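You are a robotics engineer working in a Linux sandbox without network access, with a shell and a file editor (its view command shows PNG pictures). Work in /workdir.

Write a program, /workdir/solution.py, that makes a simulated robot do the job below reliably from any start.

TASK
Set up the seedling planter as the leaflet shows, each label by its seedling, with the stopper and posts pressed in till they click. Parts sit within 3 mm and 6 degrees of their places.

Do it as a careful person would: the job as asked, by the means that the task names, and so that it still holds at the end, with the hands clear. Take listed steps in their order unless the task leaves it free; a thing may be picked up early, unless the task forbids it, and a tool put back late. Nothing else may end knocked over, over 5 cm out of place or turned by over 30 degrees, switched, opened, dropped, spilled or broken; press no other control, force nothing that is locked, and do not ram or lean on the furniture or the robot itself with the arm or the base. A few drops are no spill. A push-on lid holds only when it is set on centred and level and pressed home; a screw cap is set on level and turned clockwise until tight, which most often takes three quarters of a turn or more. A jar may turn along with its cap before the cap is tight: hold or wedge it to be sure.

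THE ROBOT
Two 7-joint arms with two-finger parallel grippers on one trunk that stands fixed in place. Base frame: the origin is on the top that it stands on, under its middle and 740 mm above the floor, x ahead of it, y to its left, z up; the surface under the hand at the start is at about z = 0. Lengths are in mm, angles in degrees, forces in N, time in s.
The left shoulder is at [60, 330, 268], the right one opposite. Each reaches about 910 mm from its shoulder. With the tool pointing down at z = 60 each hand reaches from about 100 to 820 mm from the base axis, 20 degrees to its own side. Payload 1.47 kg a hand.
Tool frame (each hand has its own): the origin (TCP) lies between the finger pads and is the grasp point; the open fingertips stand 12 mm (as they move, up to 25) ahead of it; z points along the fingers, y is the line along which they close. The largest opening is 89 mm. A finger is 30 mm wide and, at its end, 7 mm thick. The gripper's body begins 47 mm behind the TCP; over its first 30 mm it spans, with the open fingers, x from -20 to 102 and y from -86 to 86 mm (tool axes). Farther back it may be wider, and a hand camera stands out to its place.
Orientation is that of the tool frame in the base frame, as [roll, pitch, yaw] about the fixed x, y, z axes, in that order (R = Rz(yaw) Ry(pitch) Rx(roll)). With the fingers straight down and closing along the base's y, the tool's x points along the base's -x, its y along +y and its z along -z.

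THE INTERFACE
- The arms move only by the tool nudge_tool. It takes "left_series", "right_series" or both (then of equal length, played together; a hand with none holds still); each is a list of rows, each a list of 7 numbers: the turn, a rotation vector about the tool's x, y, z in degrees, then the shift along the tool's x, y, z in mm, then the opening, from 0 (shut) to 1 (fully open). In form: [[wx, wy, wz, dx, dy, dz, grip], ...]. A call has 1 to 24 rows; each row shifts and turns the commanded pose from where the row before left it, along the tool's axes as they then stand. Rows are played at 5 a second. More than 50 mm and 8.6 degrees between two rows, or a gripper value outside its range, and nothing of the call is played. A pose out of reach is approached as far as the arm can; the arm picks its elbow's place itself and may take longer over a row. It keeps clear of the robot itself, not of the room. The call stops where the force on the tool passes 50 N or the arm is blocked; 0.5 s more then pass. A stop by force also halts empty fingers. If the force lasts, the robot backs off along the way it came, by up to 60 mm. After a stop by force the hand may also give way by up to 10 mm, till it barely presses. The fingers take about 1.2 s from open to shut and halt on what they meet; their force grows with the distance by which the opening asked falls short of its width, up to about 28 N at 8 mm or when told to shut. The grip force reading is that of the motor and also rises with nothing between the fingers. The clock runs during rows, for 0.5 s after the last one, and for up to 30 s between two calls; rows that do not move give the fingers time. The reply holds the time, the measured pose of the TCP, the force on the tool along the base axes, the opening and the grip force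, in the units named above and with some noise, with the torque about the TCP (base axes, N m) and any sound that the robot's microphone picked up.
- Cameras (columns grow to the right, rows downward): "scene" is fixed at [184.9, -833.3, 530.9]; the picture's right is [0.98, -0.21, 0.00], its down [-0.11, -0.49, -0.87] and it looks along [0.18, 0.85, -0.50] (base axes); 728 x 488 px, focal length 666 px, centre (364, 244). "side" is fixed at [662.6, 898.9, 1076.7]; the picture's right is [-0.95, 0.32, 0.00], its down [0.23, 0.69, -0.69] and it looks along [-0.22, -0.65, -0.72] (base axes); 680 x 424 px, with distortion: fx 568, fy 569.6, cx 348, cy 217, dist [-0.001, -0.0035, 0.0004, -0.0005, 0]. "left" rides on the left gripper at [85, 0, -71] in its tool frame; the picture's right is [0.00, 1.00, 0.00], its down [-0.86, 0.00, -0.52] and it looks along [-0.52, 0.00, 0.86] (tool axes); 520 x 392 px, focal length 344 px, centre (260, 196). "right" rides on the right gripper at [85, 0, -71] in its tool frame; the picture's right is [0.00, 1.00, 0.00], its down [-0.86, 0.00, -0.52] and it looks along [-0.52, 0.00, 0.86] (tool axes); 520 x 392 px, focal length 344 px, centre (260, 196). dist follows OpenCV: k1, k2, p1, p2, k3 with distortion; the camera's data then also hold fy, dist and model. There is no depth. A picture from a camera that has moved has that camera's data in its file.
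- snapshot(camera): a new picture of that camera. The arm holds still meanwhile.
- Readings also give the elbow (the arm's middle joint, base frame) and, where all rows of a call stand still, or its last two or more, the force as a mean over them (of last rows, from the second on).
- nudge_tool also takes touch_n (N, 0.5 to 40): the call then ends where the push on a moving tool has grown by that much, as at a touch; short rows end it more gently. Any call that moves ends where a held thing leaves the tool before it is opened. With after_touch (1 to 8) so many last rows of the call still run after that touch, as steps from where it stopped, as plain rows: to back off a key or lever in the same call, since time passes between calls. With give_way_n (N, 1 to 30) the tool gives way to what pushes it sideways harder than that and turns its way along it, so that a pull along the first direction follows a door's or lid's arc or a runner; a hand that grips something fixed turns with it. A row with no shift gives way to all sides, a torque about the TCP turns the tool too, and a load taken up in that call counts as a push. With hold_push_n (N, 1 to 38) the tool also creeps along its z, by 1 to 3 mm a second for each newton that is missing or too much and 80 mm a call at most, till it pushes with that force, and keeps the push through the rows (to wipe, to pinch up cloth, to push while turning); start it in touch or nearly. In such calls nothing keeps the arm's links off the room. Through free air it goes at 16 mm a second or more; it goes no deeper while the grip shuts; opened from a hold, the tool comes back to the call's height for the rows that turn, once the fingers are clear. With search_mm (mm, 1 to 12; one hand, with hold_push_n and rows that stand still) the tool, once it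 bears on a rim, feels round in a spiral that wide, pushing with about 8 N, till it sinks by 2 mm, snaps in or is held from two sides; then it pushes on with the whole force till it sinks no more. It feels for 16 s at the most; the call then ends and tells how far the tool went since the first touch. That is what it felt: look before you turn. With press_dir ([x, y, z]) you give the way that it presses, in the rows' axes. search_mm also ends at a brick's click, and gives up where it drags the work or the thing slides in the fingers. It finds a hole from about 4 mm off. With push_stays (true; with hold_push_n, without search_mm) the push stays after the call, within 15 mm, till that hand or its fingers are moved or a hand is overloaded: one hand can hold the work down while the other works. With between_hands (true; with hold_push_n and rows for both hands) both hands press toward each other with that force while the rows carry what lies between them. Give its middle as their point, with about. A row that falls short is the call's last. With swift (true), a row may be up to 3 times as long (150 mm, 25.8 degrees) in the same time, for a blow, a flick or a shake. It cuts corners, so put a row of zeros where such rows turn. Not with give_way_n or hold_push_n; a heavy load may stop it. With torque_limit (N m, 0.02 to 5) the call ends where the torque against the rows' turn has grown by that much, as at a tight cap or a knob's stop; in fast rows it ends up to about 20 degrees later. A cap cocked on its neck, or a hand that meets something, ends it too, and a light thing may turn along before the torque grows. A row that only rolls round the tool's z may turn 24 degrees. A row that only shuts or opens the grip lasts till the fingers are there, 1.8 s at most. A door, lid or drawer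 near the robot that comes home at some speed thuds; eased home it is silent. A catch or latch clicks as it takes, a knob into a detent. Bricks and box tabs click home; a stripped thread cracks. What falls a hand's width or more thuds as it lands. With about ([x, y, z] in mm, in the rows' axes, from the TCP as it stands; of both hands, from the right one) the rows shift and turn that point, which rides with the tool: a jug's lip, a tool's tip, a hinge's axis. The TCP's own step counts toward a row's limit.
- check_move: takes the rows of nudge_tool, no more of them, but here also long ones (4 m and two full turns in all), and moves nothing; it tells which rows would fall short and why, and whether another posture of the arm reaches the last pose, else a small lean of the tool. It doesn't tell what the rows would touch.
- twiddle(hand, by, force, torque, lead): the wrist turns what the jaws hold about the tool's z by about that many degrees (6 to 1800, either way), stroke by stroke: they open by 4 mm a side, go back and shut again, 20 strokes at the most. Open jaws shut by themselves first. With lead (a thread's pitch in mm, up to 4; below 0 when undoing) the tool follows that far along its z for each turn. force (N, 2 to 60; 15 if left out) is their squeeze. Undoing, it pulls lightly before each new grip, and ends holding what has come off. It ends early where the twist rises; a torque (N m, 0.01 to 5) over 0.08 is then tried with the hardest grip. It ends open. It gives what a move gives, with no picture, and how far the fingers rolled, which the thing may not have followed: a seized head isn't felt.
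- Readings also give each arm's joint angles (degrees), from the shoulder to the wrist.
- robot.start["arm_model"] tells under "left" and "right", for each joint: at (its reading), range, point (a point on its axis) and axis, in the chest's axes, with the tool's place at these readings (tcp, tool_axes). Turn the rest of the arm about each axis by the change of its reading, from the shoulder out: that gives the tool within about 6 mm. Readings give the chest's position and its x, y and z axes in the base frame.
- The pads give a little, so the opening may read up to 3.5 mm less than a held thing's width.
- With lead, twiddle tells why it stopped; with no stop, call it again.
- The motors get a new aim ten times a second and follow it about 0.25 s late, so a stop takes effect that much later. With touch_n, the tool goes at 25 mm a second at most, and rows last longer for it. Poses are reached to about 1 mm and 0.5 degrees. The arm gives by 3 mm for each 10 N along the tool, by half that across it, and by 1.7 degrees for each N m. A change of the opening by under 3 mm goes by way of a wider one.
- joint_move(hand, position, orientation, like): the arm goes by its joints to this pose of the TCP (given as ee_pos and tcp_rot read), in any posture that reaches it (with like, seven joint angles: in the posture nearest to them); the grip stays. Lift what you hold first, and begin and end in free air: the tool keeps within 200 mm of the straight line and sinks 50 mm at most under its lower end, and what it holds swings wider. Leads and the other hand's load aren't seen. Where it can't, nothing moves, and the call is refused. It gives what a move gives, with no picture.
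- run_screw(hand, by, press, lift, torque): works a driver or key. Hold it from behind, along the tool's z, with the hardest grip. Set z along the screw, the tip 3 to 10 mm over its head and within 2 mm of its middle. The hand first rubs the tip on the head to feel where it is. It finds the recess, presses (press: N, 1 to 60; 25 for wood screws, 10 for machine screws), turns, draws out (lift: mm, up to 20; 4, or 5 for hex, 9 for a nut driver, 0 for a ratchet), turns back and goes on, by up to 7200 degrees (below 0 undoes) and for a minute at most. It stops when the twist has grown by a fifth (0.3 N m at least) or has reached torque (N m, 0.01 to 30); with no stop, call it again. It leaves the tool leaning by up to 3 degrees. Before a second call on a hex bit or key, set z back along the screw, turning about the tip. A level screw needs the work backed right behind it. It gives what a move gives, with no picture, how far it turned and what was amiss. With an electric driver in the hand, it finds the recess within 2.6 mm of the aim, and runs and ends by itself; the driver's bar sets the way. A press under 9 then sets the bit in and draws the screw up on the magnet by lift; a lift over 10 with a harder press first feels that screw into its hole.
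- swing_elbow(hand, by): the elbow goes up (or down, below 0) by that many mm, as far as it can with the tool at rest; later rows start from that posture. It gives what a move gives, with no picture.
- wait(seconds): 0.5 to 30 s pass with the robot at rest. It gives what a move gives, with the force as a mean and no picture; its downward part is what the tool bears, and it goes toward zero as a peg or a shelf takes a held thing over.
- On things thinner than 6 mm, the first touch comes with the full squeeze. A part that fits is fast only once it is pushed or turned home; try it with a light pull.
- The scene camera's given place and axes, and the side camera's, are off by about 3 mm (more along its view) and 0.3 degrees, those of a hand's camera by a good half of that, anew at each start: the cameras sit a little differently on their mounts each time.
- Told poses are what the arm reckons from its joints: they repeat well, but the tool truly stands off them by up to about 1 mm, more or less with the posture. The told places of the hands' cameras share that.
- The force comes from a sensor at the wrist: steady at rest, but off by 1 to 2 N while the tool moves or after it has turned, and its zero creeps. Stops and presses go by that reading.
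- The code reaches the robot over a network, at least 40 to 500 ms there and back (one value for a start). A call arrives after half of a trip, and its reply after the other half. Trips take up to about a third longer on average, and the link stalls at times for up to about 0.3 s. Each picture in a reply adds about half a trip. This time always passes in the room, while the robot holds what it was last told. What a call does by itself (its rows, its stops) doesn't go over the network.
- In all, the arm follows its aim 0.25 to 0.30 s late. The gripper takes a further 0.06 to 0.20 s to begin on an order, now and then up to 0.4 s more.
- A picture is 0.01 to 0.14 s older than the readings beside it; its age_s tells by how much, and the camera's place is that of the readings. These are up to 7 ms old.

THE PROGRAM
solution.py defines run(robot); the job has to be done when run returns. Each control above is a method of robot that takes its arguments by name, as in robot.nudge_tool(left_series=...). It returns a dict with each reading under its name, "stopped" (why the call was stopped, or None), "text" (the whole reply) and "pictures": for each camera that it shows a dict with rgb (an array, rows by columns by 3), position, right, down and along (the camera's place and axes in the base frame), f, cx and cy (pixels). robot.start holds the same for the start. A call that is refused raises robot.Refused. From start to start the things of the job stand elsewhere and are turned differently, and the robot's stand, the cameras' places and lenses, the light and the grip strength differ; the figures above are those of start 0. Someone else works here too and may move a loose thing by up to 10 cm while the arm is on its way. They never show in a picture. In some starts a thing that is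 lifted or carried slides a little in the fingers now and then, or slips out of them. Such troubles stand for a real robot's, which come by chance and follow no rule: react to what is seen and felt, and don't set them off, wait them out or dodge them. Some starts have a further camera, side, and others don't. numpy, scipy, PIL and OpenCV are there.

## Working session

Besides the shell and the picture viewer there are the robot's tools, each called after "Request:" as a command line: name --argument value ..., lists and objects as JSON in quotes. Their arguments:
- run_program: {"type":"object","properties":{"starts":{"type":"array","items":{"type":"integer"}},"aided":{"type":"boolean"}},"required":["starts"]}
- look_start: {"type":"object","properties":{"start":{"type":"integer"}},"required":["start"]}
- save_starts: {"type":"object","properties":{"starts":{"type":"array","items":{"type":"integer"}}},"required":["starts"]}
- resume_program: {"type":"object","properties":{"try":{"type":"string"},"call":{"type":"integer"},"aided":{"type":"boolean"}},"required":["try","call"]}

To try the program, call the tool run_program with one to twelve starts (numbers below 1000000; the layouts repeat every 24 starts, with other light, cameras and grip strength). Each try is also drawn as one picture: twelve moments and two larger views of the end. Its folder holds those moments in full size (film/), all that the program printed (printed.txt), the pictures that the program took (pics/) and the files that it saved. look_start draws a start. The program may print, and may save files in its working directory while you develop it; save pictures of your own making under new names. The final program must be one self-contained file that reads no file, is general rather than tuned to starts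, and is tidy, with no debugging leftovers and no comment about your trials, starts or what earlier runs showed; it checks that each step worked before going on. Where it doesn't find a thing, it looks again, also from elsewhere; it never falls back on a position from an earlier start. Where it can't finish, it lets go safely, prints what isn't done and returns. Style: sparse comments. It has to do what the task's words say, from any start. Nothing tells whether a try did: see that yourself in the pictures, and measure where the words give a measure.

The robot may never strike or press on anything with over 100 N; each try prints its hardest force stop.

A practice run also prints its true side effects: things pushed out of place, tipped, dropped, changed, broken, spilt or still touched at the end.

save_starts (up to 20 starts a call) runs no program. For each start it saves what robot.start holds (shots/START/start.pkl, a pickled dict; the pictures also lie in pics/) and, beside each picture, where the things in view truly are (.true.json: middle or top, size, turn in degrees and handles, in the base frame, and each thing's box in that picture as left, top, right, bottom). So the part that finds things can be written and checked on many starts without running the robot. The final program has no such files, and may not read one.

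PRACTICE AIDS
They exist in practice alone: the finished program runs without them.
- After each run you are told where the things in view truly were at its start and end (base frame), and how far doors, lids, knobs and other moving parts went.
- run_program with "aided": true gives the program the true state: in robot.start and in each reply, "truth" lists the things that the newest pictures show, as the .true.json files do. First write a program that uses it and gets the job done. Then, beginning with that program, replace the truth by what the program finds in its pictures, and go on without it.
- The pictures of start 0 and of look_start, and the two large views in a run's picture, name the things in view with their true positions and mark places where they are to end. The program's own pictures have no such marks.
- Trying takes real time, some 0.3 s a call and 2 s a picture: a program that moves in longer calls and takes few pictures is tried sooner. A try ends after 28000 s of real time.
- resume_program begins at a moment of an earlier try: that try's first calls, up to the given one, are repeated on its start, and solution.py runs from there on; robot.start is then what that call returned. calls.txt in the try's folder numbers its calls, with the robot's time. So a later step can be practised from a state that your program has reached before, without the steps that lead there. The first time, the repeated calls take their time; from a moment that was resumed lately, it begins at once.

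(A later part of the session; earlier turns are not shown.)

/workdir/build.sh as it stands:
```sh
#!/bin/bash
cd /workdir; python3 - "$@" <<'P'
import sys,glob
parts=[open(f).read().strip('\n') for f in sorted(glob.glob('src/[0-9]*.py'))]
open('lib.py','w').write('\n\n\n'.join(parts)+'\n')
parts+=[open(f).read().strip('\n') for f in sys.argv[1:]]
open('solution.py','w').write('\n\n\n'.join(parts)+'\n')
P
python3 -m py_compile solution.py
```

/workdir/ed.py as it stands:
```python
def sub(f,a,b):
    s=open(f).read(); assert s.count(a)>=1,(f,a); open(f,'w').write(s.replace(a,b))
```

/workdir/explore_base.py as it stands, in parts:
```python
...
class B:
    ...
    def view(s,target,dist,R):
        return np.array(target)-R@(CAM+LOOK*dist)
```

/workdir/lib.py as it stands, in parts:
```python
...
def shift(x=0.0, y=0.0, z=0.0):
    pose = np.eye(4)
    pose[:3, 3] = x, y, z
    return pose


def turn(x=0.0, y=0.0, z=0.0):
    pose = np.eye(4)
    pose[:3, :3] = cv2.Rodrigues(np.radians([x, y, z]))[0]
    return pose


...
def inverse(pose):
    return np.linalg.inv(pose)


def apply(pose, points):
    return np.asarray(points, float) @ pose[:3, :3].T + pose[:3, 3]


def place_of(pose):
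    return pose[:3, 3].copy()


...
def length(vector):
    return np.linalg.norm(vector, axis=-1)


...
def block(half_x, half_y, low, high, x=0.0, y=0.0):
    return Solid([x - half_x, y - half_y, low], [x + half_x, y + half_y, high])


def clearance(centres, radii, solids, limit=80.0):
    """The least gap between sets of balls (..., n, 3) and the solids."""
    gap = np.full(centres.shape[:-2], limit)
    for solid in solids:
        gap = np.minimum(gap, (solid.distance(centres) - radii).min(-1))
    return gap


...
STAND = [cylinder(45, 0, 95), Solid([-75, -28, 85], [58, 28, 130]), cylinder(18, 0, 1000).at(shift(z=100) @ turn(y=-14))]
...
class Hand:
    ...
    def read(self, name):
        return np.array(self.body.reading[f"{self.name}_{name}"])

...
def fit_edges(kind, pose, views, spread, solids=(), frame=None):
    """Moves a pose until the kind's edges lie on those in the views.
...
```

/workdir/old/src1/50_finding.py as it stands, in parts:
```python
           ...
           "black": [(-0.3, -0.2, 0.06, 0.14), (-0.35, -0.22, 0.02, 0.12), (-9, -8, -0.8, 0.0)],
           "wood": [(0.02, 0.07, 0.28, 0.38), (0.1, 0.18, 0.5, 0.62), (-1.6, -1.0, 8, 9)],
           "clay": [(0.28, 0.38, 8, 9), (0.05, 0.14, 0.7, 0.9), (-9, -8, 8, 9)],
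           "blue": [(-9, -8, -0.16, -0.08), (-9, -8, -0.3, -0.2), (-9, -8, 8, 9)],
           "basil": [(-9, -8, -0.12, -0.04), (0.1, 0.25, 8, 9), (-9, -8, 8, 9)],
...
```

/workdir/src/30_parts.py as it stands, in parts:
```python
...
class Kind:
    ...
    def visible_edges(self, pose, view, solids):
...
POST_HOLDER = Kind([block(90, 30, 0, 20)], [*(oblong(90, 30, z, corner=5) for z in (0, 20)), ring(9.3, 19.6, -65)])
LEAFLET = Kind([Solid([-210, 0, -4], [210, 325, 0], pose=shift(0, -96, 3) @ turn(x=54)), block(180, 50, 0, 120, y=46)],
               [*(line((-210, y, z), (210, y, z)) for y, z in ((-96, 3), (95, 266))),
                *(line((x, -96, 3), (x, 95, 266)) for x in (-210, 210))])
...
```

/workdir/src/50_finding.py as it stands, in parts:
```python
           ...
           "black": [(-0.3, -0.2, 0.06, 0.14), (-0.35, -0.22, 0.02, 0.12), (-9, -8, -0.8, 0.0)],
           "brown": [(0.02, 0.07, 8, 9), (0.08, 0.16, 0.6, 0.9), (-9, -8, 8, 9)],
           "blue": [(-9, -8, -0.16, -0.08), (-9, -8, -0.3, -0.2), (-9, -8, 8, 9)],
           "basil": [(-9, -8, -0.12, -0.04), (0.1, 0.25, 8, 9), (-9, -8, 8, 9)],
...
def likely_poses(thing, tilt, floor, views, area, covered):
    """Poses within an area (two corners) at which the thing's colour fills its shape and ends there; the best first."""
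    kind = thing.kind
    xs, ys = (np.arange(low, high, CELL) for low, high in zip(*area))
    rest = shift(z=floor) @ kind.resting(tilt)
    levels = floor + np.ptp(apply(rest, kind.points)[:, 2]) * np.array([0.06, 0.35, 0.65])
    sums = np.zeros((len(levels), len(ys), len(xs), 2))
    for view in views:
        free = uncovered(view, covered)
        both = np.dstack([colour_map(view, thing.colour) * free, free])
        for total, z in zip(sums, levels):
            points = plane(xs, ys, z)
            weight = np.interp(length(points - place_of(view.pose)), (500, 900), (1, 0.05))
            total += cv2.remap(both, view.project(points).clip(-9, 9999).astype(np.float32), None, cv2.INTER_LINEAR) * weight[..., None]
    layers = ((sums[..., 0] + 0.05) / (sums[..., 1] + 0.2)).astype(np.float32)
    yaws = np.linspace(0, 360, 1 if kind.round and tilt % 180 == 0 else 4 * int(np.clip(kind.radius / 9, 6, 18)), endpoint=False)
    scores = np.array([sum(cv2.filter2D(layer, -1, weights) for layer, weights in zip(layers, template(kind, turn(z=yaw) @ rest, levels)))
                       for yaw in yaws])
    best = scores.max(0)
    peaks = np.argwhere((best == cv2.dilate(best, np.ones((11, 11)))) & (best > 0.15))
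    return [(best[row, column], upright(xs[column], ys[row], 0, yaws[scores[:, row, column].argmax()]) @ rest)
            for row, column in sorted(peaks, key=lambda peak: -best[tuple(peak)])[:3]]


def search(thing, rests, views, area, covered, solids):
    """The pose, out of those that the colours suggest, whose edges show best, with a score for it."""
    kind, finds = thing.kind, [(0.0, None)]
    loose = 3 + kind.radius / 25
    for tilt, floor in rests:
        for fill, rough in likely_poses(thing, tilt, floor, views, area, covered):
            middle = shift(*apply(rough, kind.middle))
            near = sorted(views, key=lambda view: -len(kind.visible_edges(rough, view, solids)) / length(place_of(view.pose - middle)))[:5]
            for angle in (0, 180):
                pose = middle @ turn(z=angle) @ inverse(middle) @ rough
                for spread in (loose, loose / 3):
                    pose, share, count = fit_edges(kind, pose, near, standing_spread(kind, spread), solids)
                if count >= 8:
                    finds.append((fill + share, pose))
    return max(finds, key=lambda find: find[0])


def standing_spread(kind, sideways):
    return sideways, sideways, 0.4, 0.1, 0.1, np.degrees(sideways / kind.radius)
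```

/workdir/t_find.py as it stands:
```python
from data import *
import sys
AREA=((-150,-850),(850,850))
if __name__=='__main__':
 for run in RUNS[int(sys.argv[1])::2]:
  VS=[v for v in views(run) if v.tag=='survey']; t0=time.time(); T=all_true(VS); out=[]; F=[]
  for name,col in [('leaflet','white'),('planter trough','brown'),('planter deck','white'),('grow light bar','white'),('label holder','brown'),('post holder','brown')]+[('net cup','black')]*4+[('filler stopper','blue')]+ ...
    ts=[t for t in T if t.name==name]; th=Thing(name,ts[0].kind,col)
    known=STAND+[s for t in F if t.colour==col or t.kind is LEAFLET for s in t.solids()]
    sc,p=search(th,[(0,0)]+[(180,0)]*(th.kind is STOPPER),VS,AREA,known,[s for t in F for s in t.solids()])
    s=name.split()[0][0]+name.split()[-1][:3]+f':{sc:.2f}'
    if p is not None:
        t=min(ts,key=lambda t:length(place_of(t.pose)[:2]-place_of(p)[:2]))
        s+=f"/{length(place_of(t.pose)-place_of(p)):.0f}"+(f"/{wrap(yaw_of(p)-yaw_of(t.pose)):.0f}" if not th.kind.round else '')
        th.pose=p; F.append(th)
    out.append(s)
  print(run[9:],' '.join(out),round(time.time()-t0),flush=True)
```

View /workdir/v/a.png

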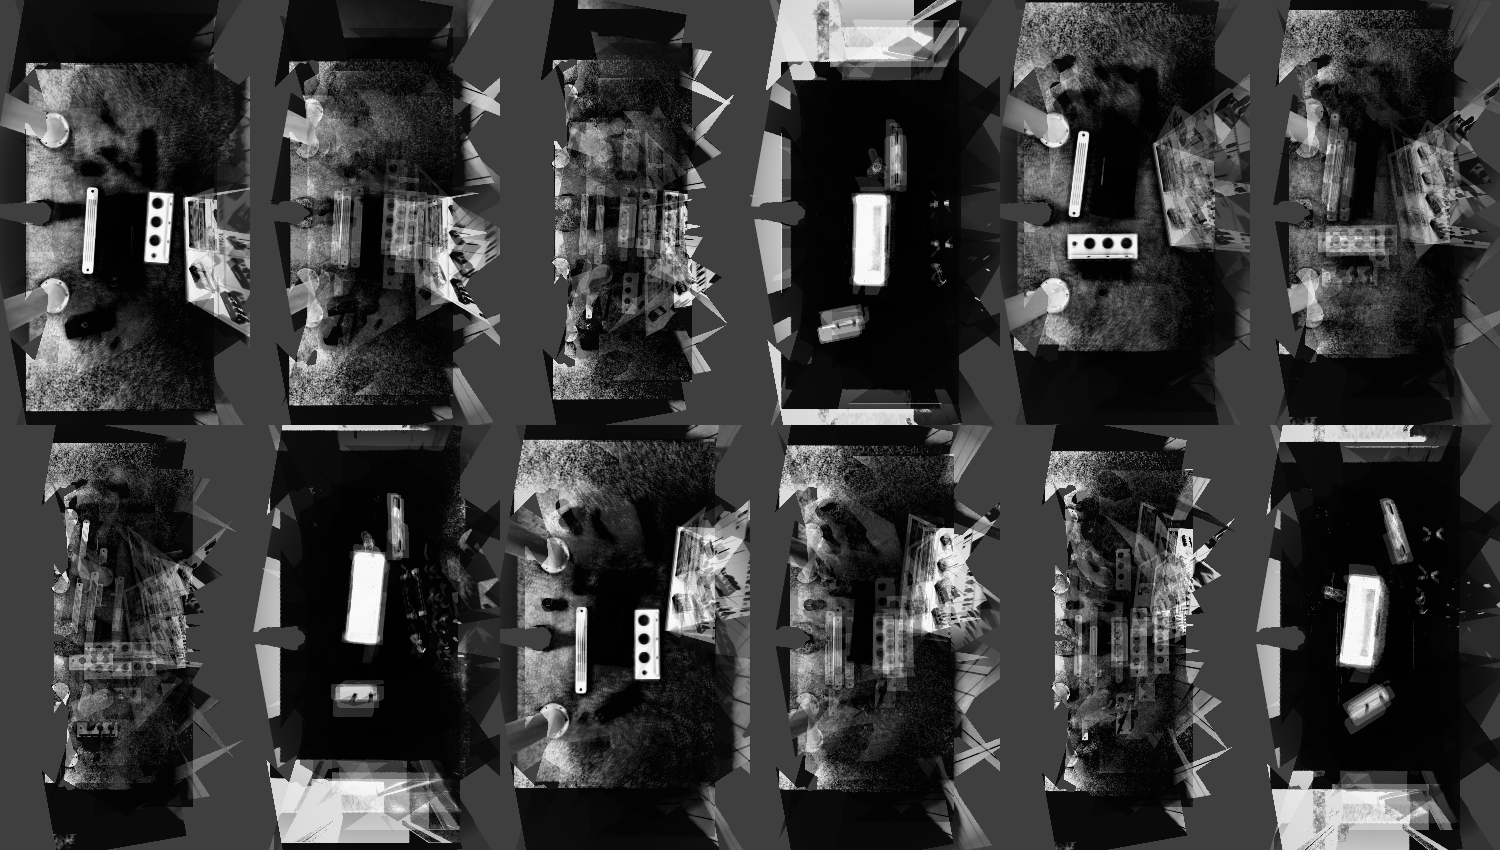

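```bash
cd /workdir && python3 - <<'E'
from ed import sub
f='src/50_finding.py'
sub(f,'''           "brown": [(0.02, 0.07, 8, 9), (0.08, 0.16, 0.6, 0.9), (-9, -8, 8, 9)],
''','''           "wood": [(0.02, 0.07, 0.28, 0.38), (0.1, 0.18, 0.5, 0.62), (-1.6, -1.0, 8, 9)],
           "clay": [(-0.1, 0.38, 8, 9), (0.08, 0.16, 0.6, 0.9), (-9, -8, 8, 9)],
''')
sub('src/30_parts.py','block(180, 50, 0, 120, y=46)]','\n                block(205, 88, 0, 20, y=8), block(205, 60, 0, 96, y=36)]')
sub('src/30_parts.py',', \n',',\n')
sub(f,'''    scores = np.array([sum(''','''    if kind is LEAFLET:
        yaws = yaws[abs(yaws - 270) < 60]
    elif not tilt:
        yaws = yaws[yaws < 180]
    scores = np.array([sum(''')
sub(f,'cv2.dilate(best, np.ones((11, 11)))','cv2.dilate(best, None, iterations=4 + int(kind.radius / 20))')
sub(f,'[tuple(peak)])[:3]]','[tuple(peak)])[:6]]')
s=open(f).read(); a=s.index('def search('); b=s.index('def standing_spread')
s=s[:a]+'''def search(thing, rests, views, area, others):
    """The pose, out of those that the colours suggest, whose edges show best, with a score for it."""
    kind, best = thing.kind, (0.0, None)
    solids = [solid for other in others for solid in other.solids()]
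    alike = [other for other in others if other.kind is LEAFLET or {other.colour, thing.colour} in ({thing.colour}, {"wood", "clay"})]
    covered = STAND + [solid for other in alike for solid in other.solids()]
    loose = 3 + kind.radius * np.sqrt(kind.height) / 150
    for tilt, floor in rests:
        for fill, rough in likely_poses(thing, tilt, floor, views, area, covered):
            middle = shift(*apply(rough, kind.middle))
            if fill + 0.95 < best[0] or clearance(place_of(middle)[None], 0, solids) < -3:
                continue
            near = sorted(views, key=lambda view: -len(kind.visible_edges(rough, view, solids)) / length(place_of(view.pose - middle)))[:5]
            for angle in (0, 180) if tilt % 180 or len(kind.turns) == 1 else (0,):
                pose = middle @ turn(z=angle) @ inverse(middle) @ rough
                for spread in (loose, loose / 3):
                    pose, share, count = fit_edges(kind, pose, near, standing_spread(kind, spread), solids)
                if count >= 8 and fill + share > best[0]:
                    best = fill + share, pose
    return best


'''+s[b:]
open(f,'w').write(s)
sub('t_find.py',"('planter trough','brown')","('planter trough','clay')"); sub('t_find.py',"brown","wood"); sub('t_find.py',"known,[s for t in F for s in t.solids()])","F)")
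E
./build.sh; export OMP_NUM_THREADS=1 OPENBLAS_NUM_THREADS=1; python3 t_find.py 0 & python3 t_find.py 1; wait
```

```text
5 llea:0.96/1/0 ptro:1.50/1/-180 pdec:1.50/1/-0 gbar:1.48/1/0 lhol:1.36/1/180 phol:1.54/1/-0 ncup:1.36/1 ncup:1.29/0 ncup:1.27/2 ncup:0.33/238 fsto:1.59/1 bsee:1.43/1 rsee:1.38/1 ssee:1.34/1 19
7 llea:1.03/5/-0 ptro:1.41/1/0 pdec:1.41/1/0 gbar:1.47/1/-180 lhol:1.41/1/-180 phol:1.57/1/0 ncup:1.12/1 ncup:1.08/1 ncup:1.04/1 ncup:0.41/604 fsto:1.57/1 bsee:1.24/1 rsee:1.25/1 ssee:1.14/1 22
10 llea:1.08/2/-1 ptro:1.43/1/0 pdec:1.51/1/0 gbar:1.43/1/-180 lhol:1.59/0/180 phol:1.57/1/-0 ncup:1.30/1 ncup:1.27/1 ncup:1.15/1 ncup:0.96/0 fsto:1.43/1 bsee:1.45/1 rsee:1.37/1 ssee:1.24/0 21
16 llea:1.02/2/0 ptro:1.39/1/-180 pdec:1.49/1/0 gbar:1.46/1/-1 lhol:1.32/1/-180 phol:1.44/1/-0 ncup:1.33/1 ncup:1.21/1 ncup:1.19/1 ncup:0.41/13 fsto:1.11/1 bsee:1.35/1 rsee:1.38/1 ssee:1.26/0 21
19 llea:0.91/3/0 ptro:1.53/0/180 pdec:1.47/1/1 gbar:1.54/1/180 lhol:1.61/0/-180 phol:1.59/1/0 ncup:1.31/1 ncup:1.28/1 ncup:1.26/1 ncup:0.00 fsto:1.57/0 bsee:1.37/1 rsee:1.30/1 ssee:1.26/0 20
20 llea:1.04/1/0 ptro:1.53/0/-180 pdec:1.48/1/0 gbar:1.38/0/0 lhol:1.45/1/180 phol:1.50/0/-0 ncup:1.36/1 ncup:1.26/0 ncup:1.20/1 ncup:1.05/1 fsto:1.48/0 bsee:1.45/1 rsee:1.38/1 ssee:1.25/1 21
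21 llea:1.11/1/-0 ptro:1.34/1/0 pdec:1.53/1/0 gbar:1.38/1/-0 lhol:1.42/1/180 phol:1.48/1/-0 ncup:1.21/1 ncup:1.13/1 ncup:1.02/1 ncup:0.28/346 fsto:1.57/0 bsee:1.30/1 rsee:1.42/1 ssee:1.12/0 21
23 llea:1.10/2/0 ptro:1.38/1/180 pdec:1.51/1/0 gbar:1.57/1/-180 lhol:1.47/0/180 phol:1.56/1/0 ncup:1.18/1 ncup:1.09/1 ncup:1.08/0 ncup:0.30/310 fsto:1.58/0 bsee:1.37/1 rsee:1.30/0 ssee:1.23/1 20
0 llea:1.00/2/0 ptro:1.37/0/-180 pdec:1.42/1/0 gbar:1.36/1/-180 lhol:1.57/1/180 phol:1.51/0/0 ncup:1.33/1 ncup:1.31/1 ncup:1.15/1 ncup:0.29/287 fsto:1.51/1 bsee:1.44/1 rsee:1.33/1 ssee:1.36/1 19
1 llea:0.94/5/-1 ptro:1.47/1/180 pdec:1.32/1/-0 gbar:1.51/1/180 lhol:1.48/1/180 phol:1.50/0/0 ncup:1.17/1 ncup:1.10/1 ncup:1.10/1 ncup:0.32/23 fsto:1.44/0 bsee:1.43/0 rsee:1.38/1 ssee:1.25/1 20
14 llea:1.12/1/-0 ptro:1.38/0/-180 pdec:1.26/2/-0 gbar:1.50/1/180 lhol:1.46/1/180 phol:1.39/0/-0 ncup:1.27/1 ncup:1.23/0 ncup:1.12/1 ncup:0.27/418 fsto:1.27/1 bsee:1.39/1 rsee:1.33/0 ssee:1.26/1 17
```

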